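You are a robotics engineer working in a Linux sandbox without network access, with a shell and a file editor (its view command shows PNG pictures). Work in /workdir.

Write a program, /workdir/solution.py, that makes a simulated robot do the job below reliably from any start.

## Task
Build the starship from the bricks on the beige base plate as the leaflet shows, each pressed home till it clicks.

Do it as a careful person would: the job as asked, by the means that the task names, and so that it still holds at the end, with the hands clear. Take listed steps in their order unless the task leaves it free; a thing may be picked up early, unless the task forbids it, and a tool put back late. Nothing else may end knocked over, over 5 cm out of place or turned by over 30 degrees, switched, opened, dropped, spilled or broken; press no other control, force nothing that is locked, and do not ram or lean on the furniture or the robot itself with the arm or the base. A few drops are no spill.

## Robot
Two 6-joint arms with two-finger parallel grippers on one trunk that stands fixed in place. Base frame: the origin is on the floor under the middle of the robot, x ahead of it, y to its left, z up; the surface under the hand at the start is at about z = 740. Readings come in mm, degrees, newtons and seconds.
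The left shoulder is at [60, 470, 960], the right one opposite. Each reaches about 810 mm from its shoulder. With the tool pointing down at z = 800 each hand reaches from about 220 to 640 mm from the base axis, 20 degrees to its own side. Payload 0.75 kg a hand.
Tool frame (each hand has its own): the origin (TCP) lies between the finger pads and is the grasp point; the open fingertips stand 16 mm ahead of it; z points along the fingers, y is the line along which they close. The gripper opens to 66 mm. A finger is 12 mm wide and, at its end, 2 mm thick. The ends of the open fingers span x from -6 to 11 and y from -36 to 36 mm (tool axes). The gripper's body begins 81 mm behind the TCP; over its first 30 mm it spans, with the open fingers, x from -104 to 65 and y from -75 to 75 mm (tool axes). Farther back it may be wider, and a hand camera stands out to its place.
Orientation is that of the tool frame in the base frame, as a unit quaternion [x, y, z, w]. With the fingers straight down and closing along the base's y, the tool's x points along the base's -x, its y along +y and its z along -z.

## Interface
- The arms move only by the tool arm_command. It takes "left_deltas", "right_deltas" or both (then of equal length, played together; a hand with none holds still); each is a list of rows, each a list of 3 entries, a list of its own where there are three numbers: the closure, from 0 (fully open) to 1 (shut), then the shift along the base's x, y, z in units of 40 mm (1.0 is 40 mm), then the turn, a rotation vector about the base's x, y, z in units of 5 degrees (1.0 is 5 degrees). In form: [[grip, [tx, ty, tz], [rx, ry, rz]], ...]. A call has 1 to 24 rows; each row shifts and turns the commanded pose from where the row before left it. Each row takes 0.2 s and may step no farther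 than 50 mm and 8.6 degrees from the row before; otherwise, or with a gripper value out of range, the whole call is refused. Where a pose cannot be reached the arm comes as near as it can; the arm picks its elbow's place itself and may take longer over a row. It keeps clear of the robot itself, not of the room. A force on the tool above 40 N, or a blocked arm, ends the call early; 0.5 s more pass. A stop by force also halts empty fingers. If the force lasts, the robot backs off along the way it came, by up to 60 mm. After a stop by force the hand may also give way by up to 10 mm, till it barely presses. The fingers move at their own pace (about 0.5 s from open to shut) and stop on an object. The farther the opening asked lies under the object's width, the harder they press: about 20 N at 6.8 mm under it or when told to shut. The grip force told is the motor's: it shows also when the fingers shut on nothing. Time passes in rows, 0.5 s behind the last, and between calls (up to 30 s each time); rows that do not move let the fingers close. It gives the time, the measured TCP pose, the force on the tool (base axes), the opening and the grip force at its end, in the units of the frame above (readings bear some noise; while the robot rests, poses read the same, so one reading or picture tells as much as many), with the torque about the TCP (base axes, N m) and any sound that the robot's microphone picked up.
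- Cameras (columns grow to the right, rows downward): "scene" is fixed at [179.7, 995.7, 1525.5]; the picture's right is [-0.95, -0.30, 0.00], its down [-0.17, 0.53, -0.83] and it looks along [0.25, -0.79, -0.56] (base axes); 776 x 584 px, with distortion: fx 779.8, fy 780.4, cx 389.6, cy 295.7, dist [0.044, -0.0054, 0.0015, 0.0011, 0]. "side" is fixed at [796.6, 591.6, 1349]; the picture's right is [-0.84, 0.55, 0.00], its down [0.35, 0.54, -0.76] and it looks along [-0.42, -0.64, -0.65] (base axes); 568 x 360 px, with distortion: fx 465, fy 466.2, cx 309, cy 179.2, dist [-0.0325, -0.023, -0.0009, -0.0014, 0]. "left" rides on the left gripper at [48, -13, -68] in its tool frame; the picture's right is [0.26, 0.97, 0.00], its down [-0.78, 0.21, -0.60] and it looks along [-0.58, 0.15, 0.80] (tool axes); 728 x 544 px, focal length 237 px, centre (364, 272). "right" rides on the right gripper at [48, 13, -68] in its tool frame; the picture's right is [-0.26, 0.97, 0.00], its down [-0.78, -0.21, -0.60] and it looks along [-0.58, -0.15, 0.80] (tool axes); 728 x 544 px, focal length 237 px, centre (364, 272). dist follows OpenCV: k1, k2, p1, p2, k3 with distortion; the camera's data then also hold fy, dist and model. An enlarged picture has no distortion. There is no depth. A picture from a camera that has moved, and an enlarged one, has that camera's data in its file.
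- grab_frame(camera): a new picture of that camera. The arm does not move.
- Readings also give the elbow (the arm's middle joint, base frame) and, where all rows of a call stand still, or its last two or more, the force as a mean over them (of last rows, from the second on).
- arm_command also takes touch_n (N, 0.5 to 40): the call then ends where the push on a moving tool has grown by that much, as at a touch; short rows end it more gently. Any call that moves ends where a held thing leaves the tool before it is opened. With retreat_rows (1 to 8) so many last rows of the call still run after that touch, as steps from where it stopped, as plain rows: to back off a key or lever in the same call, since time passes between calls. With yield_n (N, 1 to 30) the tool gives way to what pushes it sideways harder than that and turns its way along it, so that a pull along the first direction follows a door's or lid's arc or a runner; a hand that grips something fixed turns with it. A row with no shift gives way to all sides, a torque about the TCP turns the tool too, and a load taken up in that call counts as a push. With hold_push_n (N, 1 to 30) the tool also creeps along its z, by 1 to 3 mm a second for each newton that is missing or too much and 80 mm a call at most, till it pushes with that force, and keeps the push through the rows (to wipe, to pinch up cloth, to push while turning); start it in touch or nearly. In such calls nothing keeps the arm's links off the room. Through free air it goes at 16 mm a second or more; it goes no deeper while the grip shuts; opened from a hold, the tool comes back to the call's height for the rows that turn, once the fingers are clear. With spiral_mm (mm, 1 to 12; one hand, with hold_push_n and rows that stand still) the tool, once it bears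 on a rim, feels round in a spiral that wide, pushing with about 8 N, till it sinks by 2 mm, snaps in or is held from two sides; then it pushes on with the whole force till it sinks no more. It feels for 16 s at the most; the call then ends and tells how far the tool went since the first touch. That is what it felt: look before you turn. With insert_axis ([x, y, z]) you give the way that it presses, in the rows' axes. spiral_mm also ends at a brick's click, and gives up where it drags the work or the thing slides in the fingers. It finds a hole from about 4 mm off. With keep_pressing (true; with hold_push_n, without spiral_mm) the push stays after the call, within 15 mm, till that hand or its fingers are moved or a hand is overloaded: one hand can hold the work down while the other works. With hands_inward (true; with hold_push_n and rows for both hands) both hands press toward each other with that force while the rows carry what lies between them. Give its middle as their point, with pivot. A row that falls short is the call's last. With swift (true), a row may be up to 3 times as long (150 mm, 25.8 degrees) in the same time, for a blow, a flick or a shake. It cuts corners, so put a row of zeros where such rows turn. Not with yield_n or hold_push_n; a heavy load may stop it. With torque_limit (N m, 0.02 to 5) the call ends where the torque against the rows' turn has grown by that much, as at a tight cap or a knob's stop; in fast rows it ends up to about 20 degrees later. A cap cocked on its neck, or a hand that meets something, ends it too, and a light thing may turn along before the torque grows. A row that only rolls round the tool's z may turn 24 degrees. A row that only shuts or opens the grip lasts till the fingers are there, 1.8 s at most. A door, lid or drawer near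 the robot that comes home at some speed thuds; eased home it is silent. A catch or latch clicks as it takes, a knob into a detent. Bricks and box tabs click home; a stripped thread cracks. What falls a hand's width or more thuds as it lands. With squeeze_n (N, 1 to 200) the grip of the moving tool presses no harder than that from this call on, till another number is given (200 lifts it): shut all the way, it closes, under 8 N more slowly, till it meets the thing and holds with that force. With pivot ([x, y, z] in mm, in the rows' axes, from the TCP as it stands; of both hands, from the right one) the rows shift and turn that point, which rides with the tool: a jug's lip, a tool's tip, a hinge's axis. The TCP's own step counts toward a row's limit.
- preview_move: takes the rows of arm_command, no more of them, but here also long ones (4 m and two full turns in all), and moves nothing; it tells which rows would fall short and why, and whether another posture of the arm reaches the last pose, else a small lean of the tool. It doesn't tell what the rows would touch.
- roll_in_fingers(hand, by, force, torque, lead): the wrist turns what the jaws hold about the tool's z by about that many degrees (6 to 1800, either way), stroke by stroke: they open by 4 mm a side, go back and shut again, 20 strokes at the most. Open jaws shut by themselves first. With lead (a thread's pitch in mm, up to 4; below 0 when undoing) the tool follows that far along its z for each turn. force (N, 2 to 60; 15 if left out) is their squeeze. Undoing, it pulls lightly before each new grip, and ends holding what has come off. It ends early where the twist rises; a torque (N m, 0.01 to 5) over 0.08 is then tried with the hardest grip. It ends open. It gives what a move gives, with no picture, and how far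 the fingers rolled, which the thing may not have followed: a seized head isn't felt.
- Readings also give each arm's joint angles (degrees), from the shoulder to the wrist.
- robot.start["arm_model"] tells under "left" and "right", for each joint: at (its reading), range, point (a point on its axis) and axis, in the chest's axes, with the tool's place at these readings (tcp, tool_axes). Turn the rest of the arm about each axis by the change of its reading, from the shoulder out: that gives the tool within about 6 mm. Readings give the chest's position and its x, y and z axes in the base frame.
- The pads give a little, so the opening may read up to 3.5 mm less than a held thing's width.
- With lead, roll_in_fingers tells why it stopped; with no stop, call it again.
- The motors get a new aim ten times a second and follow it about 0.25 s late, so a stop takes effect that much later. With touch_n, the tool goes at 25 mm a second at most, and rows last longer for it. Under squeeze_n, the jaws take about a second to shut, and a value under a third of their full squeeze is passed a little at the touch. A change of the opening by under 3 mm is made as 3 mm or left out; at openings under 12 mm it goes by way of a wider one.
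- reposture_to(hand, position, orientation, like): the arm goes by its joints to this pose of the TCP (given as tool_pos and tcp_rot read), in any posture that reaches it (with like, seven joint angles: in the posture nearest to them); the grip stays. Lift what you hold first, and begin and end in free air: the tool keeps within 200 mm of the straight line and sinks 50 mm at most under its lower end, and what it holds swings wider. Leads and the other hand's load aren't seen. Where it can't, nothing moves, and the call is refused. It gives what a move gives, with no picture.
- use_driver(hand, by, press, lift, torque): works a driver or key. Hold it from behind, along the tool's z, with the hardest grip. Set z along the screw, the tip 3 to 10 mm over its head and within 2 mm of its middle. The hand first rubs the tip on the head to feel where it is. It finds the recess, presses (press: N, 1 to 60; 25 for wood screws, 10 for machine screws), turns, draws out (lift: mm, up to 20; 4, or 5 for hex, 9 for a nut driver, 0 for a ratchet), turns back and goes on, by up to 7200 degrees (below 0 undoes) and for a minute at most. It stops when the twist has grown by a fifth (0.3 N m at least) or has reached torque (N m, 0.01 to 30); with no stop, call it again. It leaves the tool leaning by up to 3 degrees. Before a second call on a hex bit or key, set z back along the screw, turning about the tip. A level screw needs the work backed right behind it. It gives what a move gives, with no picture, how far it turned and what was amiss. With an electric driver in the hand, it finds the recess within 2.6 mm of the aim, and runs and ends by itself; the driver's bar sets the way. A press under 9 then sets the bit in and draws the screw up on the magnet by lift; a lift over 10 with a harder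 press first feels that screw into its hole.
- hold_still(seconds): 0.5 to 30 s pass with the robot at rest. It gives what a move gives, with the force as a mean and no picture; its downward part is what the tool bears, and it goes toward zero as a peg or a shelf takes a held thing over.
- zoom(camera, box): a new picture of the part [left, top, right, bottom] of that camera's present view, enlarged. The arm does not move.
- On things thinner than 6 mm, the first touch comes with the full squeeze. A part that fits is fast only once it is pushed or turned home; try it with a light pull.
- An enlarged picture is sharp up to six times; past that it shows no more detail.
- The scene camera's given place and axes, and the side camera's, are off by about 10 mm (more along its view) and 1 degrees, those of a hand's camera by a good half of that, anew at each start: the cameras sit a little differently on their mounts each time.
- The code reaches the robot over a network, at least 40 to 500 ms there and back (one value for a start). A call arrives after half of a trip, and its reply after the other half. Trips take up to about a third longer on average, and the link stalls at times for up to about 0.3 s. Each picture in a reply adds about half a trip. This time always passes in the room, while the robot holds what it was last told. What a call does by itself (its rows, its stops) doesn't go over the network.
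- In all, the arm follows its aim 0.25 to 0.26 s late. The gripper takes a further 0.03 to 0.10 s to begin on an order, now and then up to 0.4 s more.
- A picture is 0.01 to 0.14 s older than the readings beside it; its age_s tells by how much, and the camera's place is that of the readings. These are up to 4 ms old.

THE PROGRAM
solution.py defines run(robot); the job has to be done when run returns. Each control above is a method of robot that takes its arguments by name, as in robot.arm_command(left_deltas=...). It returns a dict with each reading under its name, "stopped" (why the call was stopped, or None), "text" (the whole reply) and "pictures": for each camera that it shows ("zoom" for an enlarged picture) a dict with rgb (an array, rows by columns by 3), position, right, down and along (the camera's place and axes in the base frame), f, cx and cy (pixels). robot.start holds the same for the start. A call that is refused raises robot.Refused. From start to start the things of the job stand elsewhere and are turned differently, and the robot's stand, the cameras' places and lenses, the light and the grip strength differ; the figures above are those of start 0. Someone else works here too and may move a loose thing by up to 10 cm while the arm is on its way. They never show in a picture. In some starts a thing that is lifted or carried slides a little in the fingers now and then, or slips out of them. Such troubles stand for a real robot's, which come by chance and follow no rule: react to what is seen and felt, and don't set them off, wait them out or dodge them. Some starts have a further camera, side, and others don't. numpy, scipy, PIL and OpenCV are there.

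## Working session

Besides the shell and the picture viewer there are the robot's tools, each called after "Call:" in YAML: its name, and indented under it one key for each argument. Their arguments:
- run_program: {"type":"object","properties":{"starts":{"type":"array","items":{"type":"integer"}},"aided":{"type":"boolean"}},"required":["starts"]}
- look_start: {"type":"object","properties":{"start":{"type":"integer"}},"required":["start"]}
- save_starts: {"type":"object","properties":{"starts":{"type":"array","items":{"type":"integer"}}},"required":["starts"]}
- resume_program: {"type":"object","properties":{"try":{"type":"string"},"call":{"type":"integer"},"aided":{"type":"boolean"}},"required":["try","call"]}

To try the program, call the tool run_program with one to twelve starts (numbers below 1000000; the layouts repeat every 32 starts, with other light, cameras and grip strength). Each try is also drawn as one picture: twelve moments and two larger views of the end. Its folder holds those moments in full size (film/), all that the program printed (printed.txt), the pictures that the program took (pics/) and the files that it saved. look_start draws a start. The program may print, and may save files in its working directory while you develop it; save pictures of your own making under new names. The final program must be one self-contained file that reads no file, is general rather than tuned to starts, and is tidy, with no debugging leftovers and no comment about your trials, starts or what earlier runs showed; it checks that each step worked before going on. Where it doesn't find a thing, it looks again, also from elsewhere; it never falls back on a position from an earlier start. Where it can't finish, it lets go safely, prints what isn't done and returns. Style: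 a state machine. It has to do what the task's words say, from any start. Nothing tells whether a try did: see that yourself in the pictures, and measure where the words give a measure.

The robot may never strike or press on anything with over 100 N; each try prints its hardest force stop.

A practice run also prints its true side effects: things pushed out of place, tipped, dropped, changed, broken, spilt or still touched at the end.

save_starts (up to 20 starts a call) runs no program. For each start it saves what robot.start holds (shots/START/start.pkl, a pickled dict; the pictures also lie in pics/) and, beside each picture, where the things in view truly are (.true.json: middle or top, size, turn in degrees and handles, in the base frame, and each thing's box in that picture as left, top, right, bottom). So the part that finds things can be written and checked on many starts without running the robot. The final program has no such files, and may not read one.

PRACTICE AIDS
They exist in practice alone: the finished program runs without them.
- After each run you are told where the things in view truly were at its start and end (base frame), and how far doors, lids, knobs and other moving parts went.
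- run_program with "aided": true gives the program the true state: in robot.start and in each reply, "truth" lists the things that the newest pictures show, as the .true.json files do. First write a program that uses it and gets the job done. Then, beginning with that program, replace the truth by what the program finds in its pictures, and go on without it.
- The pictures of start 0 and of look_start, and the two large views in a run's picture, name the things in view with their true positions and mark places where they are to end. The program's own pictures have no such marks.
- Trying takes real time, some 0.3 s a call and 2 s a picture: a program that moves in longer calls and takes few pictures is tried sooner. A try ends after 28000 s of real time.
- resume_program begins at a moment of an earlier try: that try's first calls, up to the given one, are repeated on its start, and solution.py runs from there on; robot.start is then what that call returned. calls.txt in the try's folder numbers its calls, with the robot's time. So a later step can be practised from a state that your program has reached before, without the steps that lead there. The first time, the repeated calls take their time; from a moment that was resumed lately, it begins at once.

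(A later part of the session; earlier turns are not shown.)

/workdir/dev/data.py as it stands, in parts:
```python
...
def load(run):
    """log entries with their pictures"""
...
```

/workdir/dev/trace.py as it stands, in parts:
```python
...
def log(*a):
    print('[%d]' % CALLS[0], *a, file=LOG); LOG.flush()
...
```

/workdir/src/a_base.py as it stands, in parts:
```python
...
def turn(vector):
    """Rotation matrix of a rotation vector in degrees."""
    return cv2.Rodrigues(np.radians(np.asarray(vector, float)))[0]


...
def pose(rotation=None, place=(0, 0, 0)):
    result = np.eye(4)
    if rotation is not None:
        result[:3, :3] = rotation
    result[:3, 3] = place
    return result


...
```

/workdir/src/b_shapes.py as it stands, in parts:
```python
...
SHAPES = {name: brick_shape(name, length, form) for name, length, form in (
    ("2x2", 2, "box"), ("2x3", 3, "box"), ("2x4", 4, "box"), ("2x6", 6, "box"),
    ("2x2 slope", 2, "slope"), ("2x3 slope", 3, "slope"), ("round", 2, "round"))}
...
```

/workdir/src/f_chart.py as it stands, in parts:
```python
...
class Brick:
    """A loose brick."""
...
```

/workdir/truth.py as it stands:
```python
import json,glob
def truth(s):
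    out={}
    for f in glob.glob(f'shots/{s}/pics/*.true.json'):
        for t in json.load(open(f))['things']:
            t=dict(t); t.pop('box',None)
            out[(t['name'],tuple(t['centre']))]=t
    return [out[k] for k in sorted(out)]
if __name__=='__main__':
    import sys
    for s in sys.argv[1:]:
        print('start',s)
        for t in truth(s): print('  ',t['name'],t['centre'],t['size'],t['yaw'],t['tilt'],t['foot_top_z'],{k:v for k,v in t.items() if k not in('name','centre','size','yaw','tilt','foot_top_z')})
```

```bash
cd /workdir; cat dev/exp11.py | head -90; grep -n "" runs/022_start13/log.txt | sed -n 60,175p | cut -c1-200
```

```text
def carry(a, shift, stride=2.0, pause=1):
    n = max(1, round(np.linalg.norm(shift) / stride))
    a.aim = a.chain.solve(shifted(a.chain.tool(a.aim), shift), a.aim)
    return a.send([np.r_[shift, 0, 0, 0] / n] * n + [np.zeros(6)] * pause)

def rub(a, point, shift, yaw, amp, beats=6):
    T0 = a.chain.tool(a.aim) @ pose(None, point); aims = [a.aim]
    angles = [0.8, 1, -0.6, -1] * (beats - 1) + [0.3, 0]
    for k, s in enumerate(angles):
        part = min(1, (k + 1) / 8)
        aims.append(a.chain.solve(nudged(T0, np.r_[part * shift, 0, 0, amp * s + part * yaw]) @ pose(None, -point), aims[-1]))
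    return a.play(np.array(aims[1:]))

class Lost(Exception): pass
LAST = {}
def watch(a, shape, held, plate, parts, cell, tag):
    TAG[0] = 'place'
    p = a.look(np.vstack([apply(plate @ cell, box_corners([-40, -40, -5], [25, 40, -5])), apply(a.tool @ held, shape.corners * 1.2)]))
    h = fit_pose(p.unmasked(), [(shape, np.eye(4))], a.tool @ held, [3] * 3 + [4] * 3, [2, 1.2, .8, .5, .4, .3], a.fingers())
    new = inverse(a.tool) @ h.pose; block = [(shape, h.pose, 1.0)]
    for d in ([0, 0, 0], [2.5, 0, 0], [-2.5, 0, 0], [0, 2.5, 0], [0, -2.5, 0]):
        f = fit_pose(p, parts, shifted(plate, d), [5] * 3 + [3] * 3, [2, 1.2, .8, .5, .4], block)
        if f.share > .55: break
    else: f = search_plate(p, parts, plate, 12, block)
    p.meta.update(shape=shape.form + str(shape.length), fit=h.pose, plate=f.pose, cell=cell, what=tag)
    rel = inverse(f.pose) @ h.pose; ref = [0, 0, -HEIGHT / 2]; off = apply(rel, ref) - apply(cell, ref)
    RT = turn(-Z * a.chain.bearing(plate[:3, 3])); spot = apply(cell, ref); at = apply(h.pose, ref)
    log('  %-6s %.2f %.2f' % (tag, h.share, f.share), 'slip %.1f' % np.linalg.norm(difference(new, held)[:3]), 'hand', (RT @ (at - LAST.get('at', at)))[:2], 'pl', (RT @ (apply(f.pose, spot) - apply(plate, spot)))[:2], '%.1f' % difference(f.pose, plate)[5],
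        'off', RT @ f.pose[:3, :3] @ off, 'rot', difference(rel, cell)[3:].round(1), 'Fz', a.reading('force')[2])
    LAST['at'] = at
    if min(f.share, h.share) < 0.4: raise Lost
    return new, f.pose, np.r_[f.pose[:3, :3] @ off, difference(rel, cell)[3:]]

def experiment(robot):
    arms, plate = calibrate(robot)
    a = min(arms, key=lambda a: np.linalg.norm(plate[:3, 3] - a.chain.shoulder))
    plate = facing(plate, a.chain.bearing(plate[:3, 3]), 4)
    parts = [(PLATE, np.eye(4))]
    todo = [t for t in a.reply['truth'] if 'base' not in t['name'] and t['tilt'] == 0]
    cells = [(24, -32), (24, 0), (24, 32), (-24, -32), (-24, 0), (-24, 32)]
    n = 0; done = set()
    for t in todo:
        if n >= 4: break
        shape = shape_of(t['name']); spot = np.array(t['centre'], float)
        if shape.length == 6 or t['name'] in done: continue
        cell = pose(None, (cells[n][0] + 4 * (shape.length % 2), cells[n][1], HEIGHT / 2))
        b = facing(pose(turn(Z * t['yaw']), spot), a.chain.bearing(spot), max(2, shape.symmetry))
        tilts = [k for k in range(0, 30, 5) if max(a.chain.stretch(w @ grip_pose(k)) for w in (b, plate @ cell)) < MAX_STRETCH - 12]
        if not tilts or spot[0] > 580: continue
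        amp = (4, 2.5, 6, 4)[n]
        log('==== tilt', tilts[0], 'amp', amp); got = pick(a, t, tilts[0])
        if got is None: a.glide(shifted(a.tool, [0, 0, 60])); continue
        shape, held = got; n += 1; done.add(t['name'])
        if held[0, 0] > 0: cell = cell @ pose(turn(Z * 180))
        goal = lambda lift: plate @ shifted(cell, [0, 0, 1.7 + lift]) @ inverse(held)
        a.swing(goal(90)); a.glide(goal(40))
        held, plate = observe(a, shape, held, plate, parts, cell, 'high', 65)
        point = apply(held, [0, 0, -HEIGHT / 2]); seated = False
        try:
            a.glide(goal(12), stride=6, pause=1)
            held, plate, off = watch(a, shape, held, plate, parts, cell, 'hover')
            a.glide(goal(-2.5), stride=3, pause=1, learn=False)
            held, plate, off = watch(a, shape, held, plate, parts, cell, 'LAND')
            for attempt in range(12):
                if np.linalg.norm(off[:2]) < 0.35 and attempt: break
                rub(a, point, np.r_[-off[:2], -1.5 * (off[2] > 2.2)], -off[5], amp)
                held, plate, off = watch(a, shape, held, plate, parts, cell, 'rub')
            for F in (12, 18, 24, 30, 34):
                if np.linalg.norm(off[:2]) > 0.9: break
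                a.push([0, 0, -F], point); click = 'click' in a.reply['text']
                old = held
                held, plate, off = watch(a, shape, held, plate, parts, cell, 'push%d' % F)
                if click or np.linalg.norm(difference(old, held)[:3]) > 1: break
        except Lost: log('LOST')
        where = a.tool @ held
        a.push([0, 0, 0], point); a.move_fingers(26)
        a.glide(shifted(a.tool, [0, 0, 40]), learn=False)
        TAG[0] = 'after'; p = a.look(apply(plate, PLATE_CORNERS))
        f = fit_pose(p, [(shape, np.eye(4))], where, [3] * 3 + [4] * 3, [2, 1.2, .8, .5, .4, .3])
        g = search_plate(p, parts, plate, 16, [(shape, f.pose, 1.0)]); plate = g.pose
        p.meta.update(shape=shape.form + str(shape.length), fit=f.pose, plate=plate)
        log('  after %.2f %.2f' % (f.share, g.share), difference(inverse(plate) @ f.pose, cell))
        parts.append((shape, inverse(plate) @ f.pose))
        a.send([[0, 0, 30, 0, 0, 0]] * 2)
        if g.share < 0.45: break
60:[138]    seat h 14.07 ride [11.3 -4.8] mis 12.86 yaw -0.1 tilt 0.1 b 0.63 pl 0.77 0.95 [ 0.2  0.1 -0.   0. ] Fz -3.0
61:[140]    seat h 2.25 ride [ 2.3 -1.4] mis 3.29 yaw -0.2 tilt 0.2 b 0.63 pl 0.76 0.95 [0.5 0.5 0.  0. ] Fz 8.6
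62:[140] LAND t=285 
63:[140] SET_DOWN t=285 
64:[140]    setting_down 9.7 [ 395. -139.  770.] tilt 5 heading 59
65:[145]    id [ 394. -140.  754.] dark grey 2x4 0.62 [ 1.1 -0.3  3.3] down [-0.1 -0.  -1. ] 6.4s
66:[145] CHOOSE t=296 built 0, loose 23 drift [1.  1.6 0. ]
67:[145] INSPECT t=296 dark grey 2x4 for 0 at [ 396. -139.  754.]: right cost 1.2 tilt 4 heading 59 twist 0 opening 24
68:[147]    id [ 396. -139.  754.] dark grey 2x4 0.61 [-1.  -1.1  2.9] down [-0.1 -0.  -1. ] 7.0s
69:[147] GRASP t=305 dark grey 2x4 for 0 at [ 397. -139.  754.]: right cost 1.2 tilt 4 heading 59 twist 0 opening 24 corr [-1.  -1.1  2.9]
70:[158]    settle False 5 [-1.1 -0.3 -0.7 -0.   0.4 -0.2]
71:[159] WEIGH t=327 
72:[161]    hold True 0.74 [ 2.   0.2  1.2 -0.3  0.5  0. ] w 14.9 20.9
73:[161] APPROACH t=329 cost 3.3
74:[163]    seat h 34.07 ride [23.9 -8.2] mis 25.75 yaw -0.1 tilt 0.3 b 0.64 pl 0.75 0.80 [-1.2 -1.2 -0.1 -0. ] Fz 2.0
75:[163] LAND t=333 
76:[165]    seat h 14.01 ride [ 9.7 -4.3] mis 11.12 yaw -0.3 tilt 0.3 b 0.62 pl 0.76 0.96 [-0.  -0.1  0.3 -0. ] Fz 2.1
77:[167]    seat h 2.23 ride [ 1.7 -1.2] mis 2.50 yaw 0.0 tilt 0.2 b 0.63 pl 0.78 0.96 [ 0.2  0.2 -0.2  0. ] Fz 6.5
78:[170]    seat h 2.07 ride [4.6 4.8] mis 6.88 yaw 0.9 tilt 0.7 b 0.56 pl 0.75 0.96 [ 4.  -1.7  0.1  0. ] Fz 5.1
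79:[170] LAND t=345 
80:[173]    seat h 14.50 ride [10.2 -4.1] mis 11.44 yaw 0.1 tilt 0.3 b 0.59 pl 0.76 0.96 [-0.2 -0.2  0.   0. ] Fz -2.7
81:[175]    seat h 2.07 ride [ 1.4 -0.9] mis 2.18 yaw 0.1 tilt 0.6 b 0.63 pl 0.77 0.96 [ 0.5  0.1 -0.3  0. ] Fz 7.3
82:[178]    seat h 2.03 ride [5.  3.2] mis 6.26 yaw 0.6 tilt 0.6 b 0.60 pl 0.77 0.96 [ 2.6 -2.   0.1  0.1] Fz 4.3
83:[178] LAND t=358 
84:[181]    seat h 13.83 ride [10.1 -4.5] mis 11.55 yaw 0.0 tilt 0.3 b 0.63 pl 0.76 0.96 [-0.1 -0.3  0.2 -0. ] Fz -2.1
85:[183]    seat h 2.14 ride [ 1.6 -0.6] mis 2.23 yaw -0.1 tilt 0.4 b 0.62 pl 0.76 0.95 [ 0.2  0.1 -0.2  0. ] Fz 6.8
86:[186]    seat h 2.00 ride [ 5.2 -1.7] mis 6.03 yaw 0.7 tilt 0.7 b 0.56 pl 0.72 0.76 [-2.4 -1.   0.1 -0. ] Fz 5.4
87:[186] LAND t=370 
88:[189]    seat h 13.84 ride [10.5 -3.4] mis 11.63 yaw 0.0 tilt 0.2 b 0.62 pl 0.72 0.74 [-0.5 -0.1  0.  -0. ] Fz -2.1
89:[191]    seat h 1.66 ride [-0.4  0.2] mis 0.19 yaw 0.1 tilt 0.3 b 0.56 pl 0.71 0.76 [ 1.6  0.6  0.1 -0.2] Fz 7.4
90:[194]    seat h 1.50 ride [-0.5  0.2] mis 0.09 yaw 0.3 tilt 0.6 b 0.61 pl 0.72 0.76 [1.4 1.9 0.  0.5] Fz 6.0
91:[194] PRESS t=383 
92:[195]    seat h 1.28 ride [-0.4  8.2] mis 8.08 yaw 0.4 tilt 0.6 b 0.56 pl 0.76 0.92 [ 7.8 -1.6  0.  -0. ] Fz 6.0
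93:[195] APPROACH t=383 cost 2.1
94:[197]    seat h 36.70 ride [28.3 -8.8] mis 30.14 yaw -0.1 tilt 0.3 b 0.60 pl 0.10 0.08 [0. 0. 0. 0.] LOST Fz 1.2
95:[205]    find_plate False [0. 0. 0. 0. 0. 0.]
96:[205] SET_DOWN t=410 
97:[205]    setting_down 14.5 [ 409. -137.  771.] tilt 5 heading 45
98:[210]    id [ 407. -139.  754.] dark grey 2x4 0.62 [ 0.4  2.6 -1. ] down [0.3 0.9 0. ] 7.0s
99:[210] CHOOSE t=423 built 0, loose 23 drift [5.1 3.4 0.4]
100:[210] INSPECT t=423 dark grey 2x4 for 0 at [ 407. -136.  753.]: right cost 33.0 tilt 3 heading 46 twist 0 opening 20
101:[212]    id [ 407. -136.  753.] dark grey 2x4 0.57 [ 0.7  0.3 -1. ] down [ 0.3  0.9 -0. ] 7.5s
102:[212] GRASP t=433 dark grey 2x4 for 0 at [ 408. -136.  752.]: right cost 33.6 tilt 0 heading 46 twist 0 opening 20 corr [0. 0. 0.]
103:[223]    settle False 5 [-0.6 -1.6 -3.  -1.3  1.3 -0.4]
104:[224] WEIGH t=454 
105:[226]    hold True 0.49 [ 1.7  1.8  3.3  1.5  2.6 -1.4] w 15.2 20.7
106:[226]    setting_down 32.4 [ 411. -131.  773.] tilt -14 heading 75
107:[226] SET_DOWN t=457 
108:[226]    setting_down 32.4 [ 411. -131.  773.] tilt -14 heading 75
109:[231]    id [ 407. -141.  757.] dark grey 2x4 0.74 [ 4.4 -2.3 -0.5] down [-0.   0.1 -1. ] 1.2s
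110:[231] CHOOSE t=467 built 0, loose 23 drift [5.1 3.4 0.4]
111:[231] INSPECT t=467 dark grey 2x4 for 0 at [ 412. -143.  754.]: right cost 1.4 tilt 5 heading 74 twist 0 opening 24
112:[233]    id [ 412. -143.  754.] dark grey 2x4 0.69 [-0.5 -0.1  3.2] down [-0. -0. -1.] 2.7s
113:[233] GRASP t=472 dark grey 2x4 for 0 at [ 412. -141.  754.]: right cost 1.4 tilt 5 heading 75 twist 0 opening 24 corr [-0.8 -1.6  3.2]
114:[244]    settle False 5 [-0.5  0.7 -1.2  0.8  0.3 -0.4]
115:[245] WEIGH t=488 
116:[247]    hold True 0.65 [ 0.6  0.2  1.1 -3.3 -0.2  0.1] w 14.9 20.9
117:[247] APPROACH t=491 cost 3.7
118:[249]    hold True 0.63 [ 0.5  0.2 -0.8 -0.2  0.8 -0.2] w 14.9 20.8
119:[249]    seat h 37.13 ride [23.6 -9.9] mis 26.09 yaw -0.0 tilt 1.0 b 0.63 pl 0.06 0.06 [0. 0. 0. 0.] LOST Fz 2.0
120:[255]    find_plate True [-46.9 -75.1   2.9   1.4   0.4  -3.4]
121:[255] APPROACH t=511 cost 2.8
122:[257]    hold True 0.63 [-0.6 -0.2  1.   0.3 -0.6  0.2] w 14.9 20.9
123:[257]    seat h 36.74 ride [26.3 -8.3] mis 28.10 yaw -0.1 tilt 1.9 b 0.63 pl 0.78 0.95 [ 1.1  1.  -2.6 -0.1] Fz 1.0
124:[257] LAND t=517 
125:[259]    seat h 14.81 ride [10.6 -5.2] mis 12.28 yaw 0.1 tilt 0.1 b 0.63 pl 0.78 0.97 [-0.3  0.2 -0.2 -0. ] Fz 1.7
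126:[261]    seat h 2.22 ride [ 2.4 -1.8] mis 3.48 yaw -0.0 tilt 0.1 b 0.62 pl 0.78 0.97 [ 0.6  0.1 -0.2  0. ] Fz 6.1
127:[261] LAND t=522 
128:[264]    seat h 14.53 ride [11.8 -5.3] mis 13.44 yaw 0.3 tilt 0.5 b 0.61 pl 0.77 0.97 [ 0.1  0.4  0.1 -0. ] Fz -2.4
129:[266]    seat h 2.18 ride [ 1.3 -2. ] mis 2.77 yaw -0.1 tilt 0.2 b 0.61 pl 0.77 0.96 [0.5 0.7 0.1 0. ] Fz 8.0
130:[269]    seat h 2.14 ride [ 2.  -5.8] mis 6.52 yaw -0.2 tilt 0.6 b 0.61 pl 0.76 0.96 [-2.  -0.1  0.  -0. ] Fz 8.6
131:[269] LAND t=535 
132:[272]    seat h 14.71 ride [11.6 -6. ] mis 13.61 yaw 0.1 tilt 0.1 b 0.61 pl 0.76 0.96 [-0.3 -0.1  0.2  0. ] Fz -2.3
133:[274]    seat h 2.18 ride [ 1.5 -2.4] mis 3.24 yaw -0.1 tilt 0.3 b 0.61 pl 0.77 0.95 [ 1.   0.7 -0.   0. ] Fz 8.1
134:[274] LAND t=541 
135:[277]    seat h 14.51 ride [11.  -5.7] mis 12.95 yaw 0.2 tilt 0.6 b 0.63 pl 0.77 0.97 [-0.2 -0.1 -0.1 -0. ] Fz -2.9
136:[279]    seat h 2.10 ride [-0.4 -1.3] mis 1.51 yaw -0.1 tilt 0.6 b 0.62 pl 0.76 0.95 [ 1.2  1.   0.  -0. ] Fz 9.7
137:[282]    seat h 2.02 ride [ 0.1 -7.5] mis 7.71 yaw -0.2 tilt 0.6 b 0.61 pl 0.76 0.94 [-3.7  1.4 -0.1  0.3] Fz 7.3
138:[282] LAND t=554 
139:[285]    seat h 13.68 ride [11.2 -5.2] mis 12.94 yaw -0.1 tilt 0.2 b 0.61 pl 0.77 0.96 [-0.1 -0.2  0.2 -0. ] Fz -3.7
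140:[287]    seat h 2.19 ride [ 1.1 -2. ] mis 2.78 yaw -0.3 tilt 0.6 b 0.63 pl 0.77 0.94 [ 0.9  0.9 -0.3  0. ] Fz 8.2
141:[290]    seat h 2.01 ride [2.  0.6] mis 2.56 yaw 0.5 tilt 0.7 b 0.63 pl 0.76 0.94 [ 2.2 -0.2 -0.   0. ] Fz 10.8
142:[293]    seat h 2.06 ride [1.7 1. ] mis 2.36 yaw 0.3 tilt 1.0 b 0.61 pl 0.75 0.94 [1.3 0.  0.2 0. ] Fz 9.4
143:[296]    seat h 1.63 ride [-0.4  0.2] mis 0.13 yaw 0.4 tilt 1.3 b 0.61 pl 0.75 0.93 [ 2.4 -0.5 -0.1 -1.4] Fz 8.0
144:[299]    seat h 1.39 ride [-0.6  0.2] mis 0.07 yaw 0.2 tilt 2.4 b 0.63 pl 0.76 0.93 [0.9 0.1 0.1 0.1] Fz 6.0
145:[299] PRESS t=588 
146:[300]    seat h 1.19 ride [-0.6  0.3] mis 0.10 yaw 0.4 tilt 2.0 b 0.57 pl 0.77 0.92 [-0. -0. -0. -0.] Fz 6.0
147:[301]    push 20.0 F [1.6, 2.8, 19.7]
148:[302]    seat h 1.36 ride [-0.6  0.2] mis 0.11 yaw 0.2 tilt 2.6 b 0.59 pl 0.75 0.93 [1.2 0.4 0.1 0. ] Fz 19.7
149:[303]    push 26.0 F [-0.5, 0.0, 21.6]
150:[304]    seat h 0.81 ride [-1.1  0.4] mis 0.57 yaw 0.2 tilt 2.7 b 0.60 pl 0.76 0.93 [ 0.9  0.  -0.1  0. ] Fz 21.6
151:[305]    push 31.0 F [0.9, 1.6, 25.2]
152:[306]    seat h 0.74 ride [-1.1  0.4] mis 0.62 yaw 0.1 tilt 2.4 b 0.60 pl 0.75 0.93 [ 1.   0.2  0.  -0. ] Fz 25.2
153:[307]    push 35.0 F [4.3, 4.0, 29.3]
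154:[308]    seat h 0.78 ride [-1.2  0.4] mis 0.63 yaw 0.2 tilt 2.4 b 0.58 pl 0.75 0.92 [ 1.3  0.3  0.  -0. ] Fz 29.3
155:[309]    push 3.0 F [-1.0, -1.7, 0.9]
156:[310]    seat h 0.66 ride [-1.2  0.4] mis 0.64 yaw 0.2 tilt 2.2 b 0.61 pl 0.75 0.93 [ 0.8  0.5 -0.1  0. ] Fz 0.9
157:[313]    seat h 0.75 ride [-1.2  0.4] mis 0.65 yaw 0.2 tilt 2.2 b 0.60 pl 0.75 0.93 [2.3 0.3 0.7 0. ] Fz 1.4
158:[316]    seat h 0.71 ride [-1.2  0.4] mis 0.65 yaw 0.1 tilt 2.1 b 0.59 pl 0.74 0.93 [ 1.8  0.7 -0.3  0.2] Fz 0.1
159:[319]    seat h 0.70 ride [-1.1  0.4] mis 0.63 yaw 0.1 tilt 2.1 b 0.61 pl 0.76 0.94 [ 2.2  1.2  0.5 -0.1] Fz 0.6
160:[319] LAND t=620 
161:[319] SET_DOWN t=620 
162:[319]    setting_down 20.9 [ 432. -222.  769.] tilt 5 heading 45
163:[324]    id [ 434. -223.  754.] dark grey 2x4 0.60 [ 0.8  3.2 -2.9] down [0. 1. 0.] 8.0s
164:[324] CHOOSE t=631 built 0, loose 23 drift [ 7.   4.8 -1. ]
165:[324] INSPECT t=631 dark grey 2x4 for 1 at [634.  74. 746.]: left cost 55.6 tilt 39 heading -45 twist 45 opening 41
166:[328]    id [634.  74. 746.] dark grey 2x4 0.85 [1.2 0.4 0.4] down [0. 0. 1.] 1.5s
167:[328] GRASP t=649 dark grey 2x4 for 1 at [635.  74. 746.]: left cost 55.9 tilt 39 heading -43 twist 45 opening 41 corr [-0.5  0.3  0.4]
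168:[335]    settle True 1 [-0.2 -0.2 -0.3 -0.1 -0.1 -0.2]
169:[336] WEIGH t=660 
170:[338]    hold True 0.50 [-2.4 -0.5 -0.5 -0.8  1.  -1.3] w 15.2 20.9
171:[338]    setting_down 35.5 [371.  -9. 775.] tilt -35 heading 180
172:[338] SET_DOWN t=662 
173:[338]    setting_down 35.5 [371.  -9. 775.] tilt -35 heading 180
174:[344]    id [391. -11. 765.] white 2x4 0.86 [  1.3   1.1 -10.7] down [-0.  -0.1  1. ] 1.2s
175:[344] CHOOSE t=677 built 0, loose 23 drift [ 7.   4.8 -1. ]
```

```bash
cd /workdir; cat dev/exp9.py | cut -c1-190 | sed -n 1,46p; echo ------; cat dev/exp10.py | cut -c1-190; echo -----; cat dev/exp7.py | cut -c1-190; python3 - <<'E'
import json,glob
for s in range(32):
    f=glob.glob(f'/workdir/shots/{s}/pics/*scene*.true.json')[0]; t=json.load(open(f))
    t=t if isinstance(t,list) else t.get('things',t)
    p=[x for x in t if 'base' in x['name']][0]; print(s,[round(v) for v in p.get('centre',p.get('top',[0]))][:2],end='; ')
E
```

```text
WIG = np.array([0, 0.25, 0, 0, 0, 0])
def go(a, path, dwell=2):
    start = a.joints
    d = np.sign(np.diff([start, *path], axis=0).round(3))
    aims = list(path + a.slack.lead(d)); edge = aims[-1]; rest = path[-1] + a.slack.lead(0)
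    wig = WIG * (1 if d[-1][1] == 0 else 0)
    aims[-1] = edge + wig
    aims += [edge - wig * (-1) ** k for k in range(dwell)] + [rest - WIG, rest]
    a.play(np.array(aims))
    a.slack.learn(d[-1], edge - a.joints, np.abs(a.joints - start)[1:5].sum())

def line(a, target, stride):
    start, path = a.tool, [a.joints]
    step = difference(target, start); count = int(max(np.linalg.norm(step[:3]) / stride, np.linalg.norm(step[3:]) / 6)) + 1
    for k in range(1, count + 1): path.append(a.joints_for(nudged(start, step * k / count), path[-1]))
    return np.array(path[1:])

def run(robot):
    a = Arm(robot, 'left'); out = []; rng = np.random.default_rng(0)
    JITTER[:] = [0.06, 0.12, 0.16, 0.04, 0.08, 0.08]
    a.set_opening(15); P = np.array([2.8, 0, 19])
    for pi, (D, bearing, dh, tilt) in enumerate(((480, -35, 30, 0), (560, -45, -40, 5), (630, -45, 10, 20))):
        RT = turn(Z * bearing)
        T = pose(tool_rotation(bearing + dh, tilt), np.r_[a.chain.shoulder[:2], 812] + RT @ [D, 0, 0])
        a.swing(shifted(T, [0, 0, 60]))
        for trial in range(7):
            go(a, line(a, shifted(T, RT @ [-6, 3, 25]), 20), 0)
            go(a, line(a, T, 6))
            log('hover', RT.T @ a.miss(T, P)[:3], a.miss(T, P)[3:], 'slack', a.slack.state.T.ravel())
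            goal = apply(a.tool, P) + np.r_[rng.uniform(-1.5, 1.5, 2), -3]
            def err():
                R = a.rates_at(P)[:3]; e = goal - apply(a.tool, P)
                return e - R[:, 1] * e[2] / R[2, 1], R
            seq = []
            for k in range(9):
                e, R = err(); seq.append((RT.T @ e)[:2])
                if np.linalg.norm(e) < 0.15 or k == 8: break
                s = np.linalg.solve(R[:, [1, 3, 4]], e); dq = np.zeros(6); dq[3:5] = s[1:] * (np.abs(s[1:]) > 0.025)
                q0 = a.joints.copy(); go(a, np.array([a.joints + dq]))
                out.append(('n', pi, dq, a.joints - q0))
            q0, z0 = a.joints.copy(), a.tool[2, 3]
            a.play(a.aim + np.outer([.4, .8, 1.1, 1.3], [0, 1, 0, 0, 0, 0]))
            e, R = err(); out.append(('d', pi, RT.T @ e, a.joints - q0, seq))
            log('  ', ' '.join('%.2f,%.2f' % tuple(s) for s in seq), '=>', (RT.T @ e)[:2], 'dz %.1f' % (a.tool[2, 3] - z0), a.joints - q0)
    pickle.dump(out, open('cyc.pkl', 'wb'))
------

def aim_at(a, aim):
    a.aim = aim; T = a.chain.tool(aim)
    a.note(a.robot.reposture_to(hand=a.side, position=T[:3, 3].tolist(), orientation=Rotation.from_matrix(T[:3, :3]).as_quat().tolist(), like=np.insert(aim, 2, 0.0).tolist()))

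def run(robot):
    a = Arm(robot, 'right'); E = np.eye(6)
    a.swing(pose(tool_rotation(20, 8), [430, -130, 860])); a.note(robot.hold_still(seconds=20))
    told = pose(Rotation.from_quat(a.reading('tcp_rot')).as_matrix(), a.reading('tool_pos'))
    log('model', difference(told, a.chain.tool(np.array(a.reading('joint angles'))[Chain.MOVING])))
    for j, small in ((4, .06), (3, .06), (0, .03), (2, .08), (5, .06)):
        for sgn in (1, -1):
            Q = [a.joints.copy()]; t0 = a.reply['time']
            for k in range(16):
                aim_at(a, a.aim + E[j] * small * sgn); Q.append(a.joints.copy())
            log(j, sgn, a.reply['time'] - t0, a.reply['text'][:100].replace('\n', ' '), '\n', (np.diff(Q, axis=0).T * 100).round().astype(int))
-----

def cycle(design, c):
    kind, r0, t0, up = design
    lat = np.array([r0, t0, 0.0]); Zv = np.array([0, 0, 1.0])
    rows = [lat / 2 + Zv * up / 2] * 2
    if kind == 'top':
        rows += [(c - lat) / 2 - Zv * (up - 18) / 2] * 2 + [-Zv * 3] * 6
    elif kind == 'slant':
        d = -(lat + Zv * up); rows += [c / 2 + d * (up - 18) / up / 2] * 2 + [d * 3 / up] * 6
    elif kind == 'fast':
        d = -(lat + Zv * up); rows += [c + d / 4] + [d / 4] * 3
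    return rows

def run(robot):
    a = Arm(robot, 'left'); b = Arm(robot, 'right'); b.swing(pose(tool_rotation(0), [300, -400, 980]))
    rng = np.random.default_rng(1); out = []
    a.set_opening(15)
    designs = [('top', 10, 4, 44), ('top', -10, 4, 44), ('top', 0, 4, 44), ('slant', 12, 6, 44), ('slant', -12, 6, 44), ('fast', -12, 6, 44)]
    for pi, (D, bearing, dh, tilt) in enumerate(((480, -35, 30, 0), (560, -45, -40, 5), (630, -45, 10, 20))):
        RT = turn(Z * bearing)
        T = pose(tool_rotation(bearing + dh, tilt), np.r_[a.chain.shoulder[:2], 812] + RT @ [D, 0, 0])
        for di, design in enumerate(designs):
            a.swing(shifted(T, [0, 0, 20])); u = np.zeros(3)
            a.send([np.r_[0, 0, -10, 0, 0, 0]] * 2)
            for k in range(11):
                new = rng.uniform(-1.5, 1.5, 3) * (k > 0)
                a.send([np.r_[RT @ r, 0, 0, 0] for r in cycle(design, new - u)]); u = new
                out.append((pi, di, k, u, RT.T @ (apply(a.tool, [2.8, 0, 19]) - T[:3, 3]), a.joints.copy(), a.reply['time']))
                time.sleep(rng.uniform(0, 1.0))
    pickle.dump(out, open('cyc.pkl', 'wb'))
0 [450, 104]; 1 [451, 19]; 2 [504, 32]; 3 [485, -82]; 4 [474, -28]; 5 [518, -42]; 6 [462, -41]; 7 [462, -40]; 8 [442, -139]; 9 [471, -144]; 10 [506, -75]; 11 [480, -116]; 12 [465, -85]; 13 [467, -60]; 14 [462, 59]; 15 [504, -76]; 16 [488, -48]; 17 [509, -96]; 18 [527, -29]; 19 [454, -1]; 20 [520, -45]; 21 [425, 204]; 22 [514, -92]; 23 [462, 60]; 24 [518, -70]; 25 [444, -18]; 26 [447, 68]; 27 [506, -110]; 28 [561, -96]; 29 [462, -40]; 30 [462, 9]; 31 [473, -103]; 
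```

```bash
cd /workdir; grep -h -E "====|LAND|rub|push|LOST" runs/020_start6/log.txt | cut -c1-170 | head -60
```

```text
[44] ==== tilt 5 amp 4
[60]   LAND   0.79 0.82 slip 0.1 hand [ 4.61 -0.18] pl [-0.07 -0.24] 0.0 off [1.65 0.15 1.65] rot [-0.   0.4 -0.2] Fz 6.9
[62]   rub    0.80 0.68 slip 0.0 hand [-1.18  0.36] pl [-2.51 -0.65] -0.3 off [2.97 1.16 0.91] rot [-1.4 -0.   0.7] Fz 3.4
[64]   rub    0.79 0.67 slip 0.1 hand [-3.67 -3.27] pl [-2.76 -0.17] -0.7 off [ 2.07 -1.93  0.97] rot [-1.6  0.1  0.3] Fz 2.9
[66]   rub    0.77 0.67 slip 0.0 hand [-1.   -0.63] pl [-1.48  1.61] 0.0 off [ 2.54 -4.17  0.82] rot [-1.7  0.3  0.1] Fz 6.1
[68]   rub    0.77 0.74 slip 0.1 hand [-4.17  4.23] pl [ 1.72 -0.28] -1.7 off [-3.35  0.33  1.65] rot [-0.3  0.2  1.5] Fz 4.1
[70]   rub    0.81 0.75 slip 0.0 hand [3.53 3.84] pl [0.69 1.99] 0.2 off [-0.52  2.17  1.62] rot [-0.1  0.2  0.5] Fz 3.3
[72]   rub    0.79 0.77 slip 0.0 hand [ 0.86 -3.31] pl [-1.69 -2.05] -0.2 off [2.04 0.91 1.67] rot [-0.1  0.  -0.2] Fz 4.4
[74]   rub    0.80 0.66 slip 0.1 hand [-0.71 -0.2 ] pl [-2.41 -0.22] -0.1 off [3.73 0.94 0.85] rot [-1.4  0.1  0.4] Fz 6.2
[76]   rub    0.78 0.81 slip 0.0 hand [-5.1  -3.16] pl [-21.48  17.06] -0.9 off [ 20.11 -19.27   1.69] rot [-0.2  0.   0.5] Fz 3.6
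[78]   rub    0.78 0.82 slip 0.0 hand [-18.88  19.15] pl [-13.63  15.42] -6.3 off [ 14.27 -16.14   1.63] rot [-0.2  0.1  6.3] Fz 3.4
[80]   rub    0.78 0.31 slip 0.1 hand [-14.81  16.7 ] pl [-21.63  30.04] -7.1 off [ 20.67 -29.84  14.35] rot [-3.6  4.6  7.6] Fz 3.7
[80] LOST
[85] ==== tilt 0 amp 2.5
[107]   LAND   0.67 0.82 slip 0.1 hand [ 0.61 -0.07] pl [ 0.18 -0.11] -0.0 off [ 1.97 -0.1   3.8 ] rot [ 1.1 -0.2  0.5] Fz 5.6
[109]   rub    0.66 0.82 slip 0.3 hand [ 1.36 -0.01] pl [-0.02  0.38] -0.0 off [ 3.35 -0.5   3.47] rot [ 0.9  0.6 -0.6] Fz 5.6
[111]   rub    0.65 0.82 slip 2.3 hand [-1.46 -2.02] pl [-0.62 -0.32] 0.0 off [ 2.51 -2.2   1.61] rot [-0.2  0.3 -0.8] Fz 6.1
[113]   rub    0.64 0.83 slip 0.1 hand [-2.58  0.18] pl [-2.5   1.04] -0.1 off [ 2.43 -3.06  1.63] rot [-1.2  0.4 -0.5] Fz 9.1
[115]   rub    0.64 0.82 slip 0.0 hand [-2.23  0.47] pl [-2.13  0.75] -0.1 off [ 2.32 -3.34  1.57] rot [-1.5  0.1 -0.1] Fz 8.9
[117]   rub    0.62 0.82 slip 0.1 hand [-0.89  0.29] pl [-0.1  -0.05] 0.0 off [ 1.52 -3.01  1.61] rot [-1.   0.6  0.1] Fz 8.2
[119]   rub    0.65 0.82 slip 0.1 hand [-1.54  3.51] pl [-2.81  3.  ] 0.1 off [ 2.8  -2.49  1.57] rot [-1.2  0.3 -0.3] Fz 5.8
[121]   rub    0.66 0.66 slip 0.1 hand [-2.35  3.95] pl [-3.86  2.67] -0.2 off [ 4.29 -1.24  0.96] rot [-2.1 -0.4  0.6] Fz 6.5
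[123]   rub    0.65 0.81 slip 0.1 hand [-3.81  2.34] pl [-4.44  1.89] 0.1 off [ 4.91 -0.81  1.64] rot [-0.6  0.8  0.1] Fz 8.5
[125]   rub    0.64 0.81 slip 0.0 hand [-4.69  1.45] pl [-5.    1.43] -0.0 off [ 5.21 -0.81  1.63] rot [-0.5  0.9  0.3] Fz 8.1
[127]   rub    0.65 0.81 slip 0.0 hand [-4.13 -0.21] pl [-3.36  0.99] -0.0 off [ 4.44 -2.02  1.58] rot [-1.   0.2  0.2] Fz 7.7
[129]   rub    0.64 0.80 slip 0.0 hand [-5.1  3. ] pl [-6.31  1.96] -0.0 off [ 5.65 -0.99  1.56] rot [-0.7  0.5 -0. ] Fz 7.5
[131]   rub    0.66 0.81 slip 0.1 hand [-5.03  0.92] pl [-4.42  1.42] -0.0 off [ 5.03 -1.51  1.59] rot [-0.6  0.6  0.2] Fz 9.0
[136] ==== tilt 0 amp 6
[151]   LAND   0.80 0.80 slip 0.1 hand [ 1.29 -0.33] pl [ 0.45 -0.28] -0.0 off [0.1  0.81 1.59] rot [0.3 0.1 0.4] Fz 9.0
[154]   rub    0.79 0.78 slip 0.0 hand [ 0.71 -2.86] pl [ 0.72 -2.01] -0.5 off [ 0.09 -0.05  0.94] rot [0.3 0.3 0.1] Fz 4.0
[156]   push12 0.79 0.78 slip 0.0 hand [ 0.09 -0.14] pl [ 0.08 -0.19] -0.0 off [ 0.1  -0.01  1.01] rot [0.4 0.3 0.1] Fz 12.1
[158]   push18 0.80 0.78 slip 0.0 hand [-0.07 -0.07] pl [-0.08 -0.07] 0.0 off [ 0.1  -0.01  1.  ] rot [0.4 0.3 0.1] Fz 17.0
[160]   push24 0.78 0.78 slip 0.0 hand [ 0.04 -0.02] pl [ 0.06 -0.02] -0.0 off [ 0.09 -0.02  0.9 ] rot [0.5 0.2 0. ] Fz 23.5
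[162]   push30 0.79 0.79 slip 0.2 hand [-0.06 -0.04] pl [-0.06 -0.02] 0.0 off [ 0.09 -0.04 -0.1 ] rot [0.3 0.3 0.1] Fz 29.4
[167] ==== tilt 0 amp 4
[182]   LAND   0.82 0.82 slip 0.1 hand [-0.48  0.27] pl [ 0.1  -0.16] -0.0 off [ 0.77 -0.79  1.41] rot [ 0.1  0.7 -0. ] Fz 5.6
[184]   rub    0.82 0.81 slip 0.1 hand [1.12 0.81] pl [1.81 0.11] -0.3 off [ 0.07 -0.09  1.03] rot [0.3 0.1 0.2] Fz 4.9
[186]   push12 0.83 0.80 slip 0.0 hand [-0.23 -0.05] pl [-0.22 -0.04] 0.0 off [ 0.06 -0.09  0.91] rot [0.4 0.1 0.1] Fz 7.6
[188]   push18 0.82 0.80 slip 0.1 hand [ 0.26 -0.25] pl [ 0.2  -0.25] 0.0 off [ 0.12 -0.09  0.81] rot [0.9 0.1 0.4] Fz 18.2
[190]   push24 0.82 0.81 slip 0.0 hand [-0.2  -0.04] pl [-0.14 -0.03] -0.0 off [ 0.06 -0.09  0.73] rot [0.5 0.1 0.1] Fz 19.7
[192]   push30 0.81 0.81 slip 0.2 hand [-0.21 -0.08] pl [-0.2  -0.07] -0.0 off [ 0.05 -0.11 -0.27] rot [0.6 0.5 0. ] Fz 27.4
```

```bash
cd /workdir; grep -h "=>" runs/018_start6/log.txt | cut -c1-220 | head -22; echo; head -40 runs/019_start6/log.txt | cut -c1-150
```

```text
[10]    1.81,-0.33 -0.22,-0.20 1.70,-0.06 -0.81,-0.22 -0.14,-0.15 -0.69,-0.14 -0.03,-0.06 => [-1.25  0.33] dz -5.2 [-0.01  0.65 -0.06  0.16 -0.25 -0.16]
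[21]    0.76,-1.98 0.06,0.35 0.15,0.35 0.00,0.37 0.12,-0.26 -0.23,-0.13 -0.09,-0.15 0.11,-0.12 0.07,-0.19 => [-0.12  0.47] dz -2.0 [-0.02  0.22  0.04  0.27 -0.1  -0.08]
[32]    1.11,1.55 -0.30,-0.24 0.90,0.17 0.67,0.14 0.60,-0.42 0.05,-0.39 1.05,-0.38 0.87,-0.40 0.95,0.18 => [0.35 0.84] dz -1.2 [ 0.01  0.12  0.05  0.19 -0.22  0.01]
[43]    0.91,0.75 -0.25,0.17 -0.08,0.15 0.19,0.18 0.09,0.20 0.15,0.20 -0.27,0.20 0.19,-0.15 -0.32,0.01 => [-0.34  0.5 ] dz -2.6 [-0.01  0.3   0.02  0.18 -0.04  0.01]
[54]    0.42,1.14 -0.96,0.04 0.91,0.20 0.31,0.18 -0.27,0.26 -0.08,0.24 -0.26,0.20 -0.22,0.20 -0.25,0.28 => [-0.76  0.52] dz -3.0 [-0.02  0.34  0.04  0.12 -0.19 -0.09]
[60]    2.68,-0.68 0.48,0.04 0.41,0.06 0.04,0.04 => [-0.46  0.5 ] dz -2.9 [ 0.01  0.33  0.03  0.13 -0.18 -0.08]
[71]    2.73,-0.53 0.95,-0.11 0.04,0.16 0.48,0.16 0.51,0.16 0.58,0.15 0.09,-0.48 0.21,-0.40 -0.25,0.66 => [-0.01  0.84] dz -1.7 [ 0.    0.18  0.04  0.05  0.01 -0.01]
[83]    2.11,-0.18 1.10,-0.20 0.41,-0.36 -0.05,0.65 -0.20,-0.12 -0.58,-0.06 -1.02,-0.33 -0.58,-0.10 -1.27,-0.04 => [-0.49  0.05] dz -3.8 [-0.03  0.39 -0.01  0.1   0.2  -0.03]
[94]    1.55,0.88 -0.57,0.53 -0.68,-0.18 0.91,-0.07 0.40,0.41 0.47,-0.21 -0.93,0.77 -0.43,0.14 0.82,-0.26 => [-0.25 -0.33] dz -1.9 [-0.02  0.18  0.05  0.05 -0.34 -0.03]
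[105]    0.63,-0.57 0.04,0.41 -0.01,-0.49 0.68,0.27 -0.69,0.33 0.66,-0.53 -0.41,0.33 1.47,-0.16 0.83,-0.23 => [ 0.44 -0.32] dz -3.0 [-0.01  0.27  0.08 -0.   -0.19 -0.01]
[116]    0.70,-1.78 0.33,-0.43 -0.37,0.66 0.80,-0.27 0.31,0.95 1.05,-0.66 0.32,0.26 0.11,-0.22 0.33,-0.22 => [ 0.63 -0.08] dz -4.3 [-0.01  0.41  0.06  0.05  0.01 -0.02]
[127]    0.94,0.69 -0.43,0.55 -0.30,0.08 0.53,0.30 0.74,-0.54 0.20,0.40 0.99,-0.24 -0.33,-0.16 0.59,-0.04 => [ 0.47 -0.09] dz -4.4 [-0.04  0.46 -0.01  0.11 -0.02 -0.01]
[133]    1.39,0.02 -0.13,0.08 1.23,0.18 0.01,0.07 => [1.36 0.14] dz -2.6 [-0.    0.28 -0.05  0.    0.42  0.  ]
[142]    0.93,2.09 0.15,-0.33 1.14,0.54 -0.19,0.39 0.23,0.67 -0.21,-0.19 0.08,0.04 => [-0.6   0.11] dz -3.1 [-0.01  0.31  0.02  0.05 -0.2  -0.02]
[154]    0.88,0.70 -0.29,0.48 1.45,0.08 0.48,-0.10 -0.63,-0.25 -0.39,-0.32 0.17,-0.53 -0.52,0.48 0.20,-0.77 => [ 0.3  -0.06] dz -4.0 [ 0.01  0.35  0.02  0.21  0.   -0.14]
[161]    1.42,0.15 0.11,0.23 0.42,-0.44 0.92,0.50 0.13,-0.06 => [ 0.79 -0.18] dz -1.4 [-0.02 -0.02  0.29  0.02 -0.12 -0.  ]
[172]    -0.45,-0.32 0.28,-0.32 1.91,-0.16 0.49,-0.24 0.51,-0.24 0.56,-0.24 0.60,-0.26 -0.82,0.67 0.30,-0.47 => [ 0.59 -0.35] dz -5.4 [-0.01  0.5  -0.05  0.09  0.13  0.1 ]
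[178]    1.24,-0.37 -0.87,0.13 -0.42,0.15 0.10,-0.04 => [ 0.23 -0.8 ] dz -2.5 [-0.    0.22  0.02 -0.23  0.02 -0.  ]
[189]    -0.07,0.78 -0.30,-0.16 0.70,-0.47 -0.15,0.69 -0.86,-0.33 0.70,-0.16 -0.28,-0.57 -0.71,-0.08 0.98,0.07 => [ 0.5  -0.44] dz -4.6 [-0.01  0.35  0.2  -0.14 -0.36 -0.02]
[199]    2.00,0.60 -0.25,0.07 -0.54,0.38 0.81,0.52 0.23,0.45 -0.55,0.16 0.11,0.16 -0.05,-0.08 => [ 1.33 -0.44] dz -3.4 [-0.    0.2   0.14 -0.08  0.28 -0.02]
[210]    1.31,-0.24 0.79,-0.20 0.88,-0.21 0.69,-0.23 0.48,0.11 -0.42,-0.00 1.75,0.19 0.18,-0.74 -0.18,0.25 => [-0.03 -0.21] dz -2.0 [ 0.   -0.02  0.46 -0.19 -0.45  0.01]

[2] model [ 0.16 -0.11  0.11 -0.07  0.06  0.01]
[18] 4 1 12.200000000000003 time: 34.1 left_tool_pos: [333.8, 115.7, 977.9] left_tcp_rot: [0.003, 1.0, 0.009, -0.004] left_force 
 [[ 0  0  0  0  0  1  1  0  1  1 -1  1  1  0  0  1]
 [ 0  0  1  0  1 -1 -4  3  1  1  2  1 -1  1 -1  2]
 [ 0  0  0  0  0  1  3 -6 -4 -1 -3 -1  1  0  1 -1]
 [ 0  0  0  0  0  0 -3  0 -5  0  0  0  0  0 -2 -4]
 [ 0  0 -1  0 -1  0 58  4  4  0  1  0  0 -1  0  1]
 [ 0  0  0  0  0  0  1  0  2  0  0  0  0  0 -5  1]]
[34] 4 -1 12.299999999999997 time: 46.4 left_tool_pos: [333.8, 115.7, 977.8] left_tcp_rot: [0.003, 1.0, 0.009, -0.004] left_force 
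 [[  1  -1   0   1   0   0   0   0   1  -4   1   2   0   0   0   0]
 [  0  -1   1  -1   1   1   0   0   1   1   2   0   0   0   0   1]
 [  1   1   0   1   0  -2   0   0  -1   3  -1   1   0   0   0  -2]
 [  0   0   0   0   0   0   0   0   0   3  -4  -4   0   0   0   0]
 [  0   0  -1   0  -1  -1   0   0   0 -50   2   0   0   0   0  -1]
 [  0   0   0   0   0   0   0   0   0  -1  12   2   0   0   0   0]]
[50] 3 1 12.399999999999999 time: 58.8 left_tool_pos: [333.7, 115.7, 977.8] left_tcp_rot: [0.003, 1.0, 0.009, -0.004] left_force 
 [[  0   1   3   1  -6   0   0   0   0   0   0  -1   1   0   3   0]
 [  0   2   0   2   2   0   0   1   0   0   1   0  -1   0   1   0]
 [  0  -3  -1  -4  -4   0   0   0   0   0   0   0   4   0   2   0]
 [  0   0  -1   0  52   0   0   0   0   0   0   2   0   0  36   0]
 [  0   1   0   3 -11   0   0  -1   0   0  -1   0  -4   0  -1   0]
 [  0   0   2   0 -36   0   0   0   0   0   0   5   0   0  10   0]]
[66] 3 -1 12.200000000000003 time: 71.0 left_tool_pos: [333.7, 115.6, 977.7] left_tcp_rot: [0.003, 1.0, 0.009, -0.004] left_force 
 [[  0  -2   0  -2  -1   1   3   1  -1   0   0   1  -1   0  -4   1]
 [  1   0   0  -1  -1   3  -5   1   1   0   0   2   1   0   2  -1]
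 [  0  -1   0   3   1  -4   5  -5  -1   0   0  -4  -1   0   1   1]
 [  0   6   0   5   0 -10 -29  -4   0   0   0   0   0   0 -42   0]
 [ -1   1   0  -6   0 -34  27   8   0   0   0   3   0   0 -16   0]
 [  0  -2   0  -2   0   2  18   1   0   0   0   0   0   0  -7   0]]
[82] 0 1 12.299999999999997 time: 83.3 left_tool_pos: [333.7, 115.6, 977.7] left_tcp_rot: [0.003, 1.0, 0.009, -0.004] left_force 
 [[ -1   0   1  -2   0   1   0   1   1  18  -1   1   0   0   1  20]
 [ -1   0  -1   1   0  -1   0   1   2   0   2  -1   0   0   1  -2]
 [  4   0   1   0   0   1   0  -1  -3   1  -2   1   0   0  -1  -2]
 [  0   0   0   5   0   0   0  -4   0   0   2   0   0   0   0  -1]
 [ -4   0   0  -1   0   0   0   2   1   1   2   0   0   0   0   2]
 [  0   0   0  -2   0   0   0 -32   0   3  -1   0   0   0   0   9]]
[98] 0 -1 12.299999999999997 time: 95.6 left_tool_pos: [333.7, 115.6, 977.7] left_tcp_rot: [0.003, 1.0, 0.009, -0.004] left_force 
 [[ 1  0  0 -1  1  0 -6  0  0 -7 -1 -7 -1 -1  0  0]
 [ 0  0  1  0 -1  0  0  1  0  0 -1  0  4 -1  0  0]
 [ 0  0  0  1  1  0  0  0  0  2  1  0 -5  1  0  0]
```

```bash
cd /workdir; cat dev/truth.py; python3 - <<'E'
import json,glob
f=glob.glob('/workdir/shots/6/pics/*scene*.true.json')[0]; t=json.load(open(f)); print(str(t)[:700])
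E
cat > dev/timing.py <<'E'

# ---- development only: real time by kind of call ----
REAL = Counter()
class Timed:
    def __init__(self, robot): self.__dict__['r'] = robot
    def __getattr__(self, name):
        f = getattr(self.r, name)
        if name not in ('zoom', 'arm_command', 'reposture_to', 'hold_still'): return f
        def g(**k):
            t = time.time(); r = f(**k); REAL[name] += time.time() - t; REAL[name + '#'] += 1; return r
        return g
_run = run
def run(robot):
    log('started', time.strftime('%H:%M:%S')); _run(Timed(robot)); log({k: round(v) for k, v in REAL.items()}, 'cpu', round(time.process_time()), time.strftime('%H:%M:%S'))
E
cat > dev/quick.py <<'E'

# ---- development only: bricks from the truth instead of the survey ----
def truth_bricks(self):
    out = []
    for t in self.robot.start['truth']:
        n = t['name']
        if 'base' in n or t.get('tilt', 0) != 0: continue
        colour = next(c for c in ('dark grey', 'grey', 'white', 'red', 'black', 'blue') if c in n)
        shape = 'round' if 'round' in n else next(s for s in ('2x2', '2x3', '2x4', '2x6') if s in n.replace(' ', '')) + ' slope' * ('slope' in n)
        out.append(Brick(colour, SHAPES[shape], pose(turn(Z * t['yaw']), t['centre'])))
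    return out
E
```

```text
import json,glob
def truth(s):
    out={}
    for f in glob.glob(f'/workdir/shots/{s}/pics/*.true.json'):
        for t in json.load(open(f))['things']:
            t=dict(t); t.pop('box',None)
            out[(t['name'],tuple(t['centre']))]=t
    return [out[k] for k in sorted(out)]
if __name__=='__main__':
    import sys
    for s in sys.argv[1:]:
        print('start',s)
        for t in truth(s): print('  ',t['name'],t['centre'],t['size'],t['yaw'],t['tilt'],t['foot_top_z'],{k:v for k,v in t.items() if k not in('name','centre','size','yaw','tilt','foot_top_z')})
{'time_s': 0.0, 'things': [{'name': 'beige base plate', 'centre': [462.0, -41.0, 751.0], 'size': [112.0, 112.0, 5.0], 'yaw': -88.0, 'tilt': 0, 'foot_top_z': [749.0, 754.0], 'box': [347, 328, 460, 368]}, {'name': 'dark grey two-by-four brick', 'centre': [351.0, 30.0, 755.0], 'size': [32.0, 16.0, 11.0], 'yaw': 168.0, 'tilt': 0, 'foot_top_z': [749.0, 760.0], 'box': [462, 366, 494, 384]}, {'name': 'dark grey two-by-four brick', 'centre': [304.0, -25.0, 746.0], 'size': [32.0, 16.0, 11.0], 'yaw': 137.0, 'tilt': 0, 'foot_top_z': [740.0, 751.0], 'box': [516, 362, 544, 382]}, {'name': 'white two-by-three sloped brick', 'centre': [282.0, -96.0, 746.0], 'size': [24.0, 16.0, 11.0], 'yaw': -95.0, 'tilt':
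```

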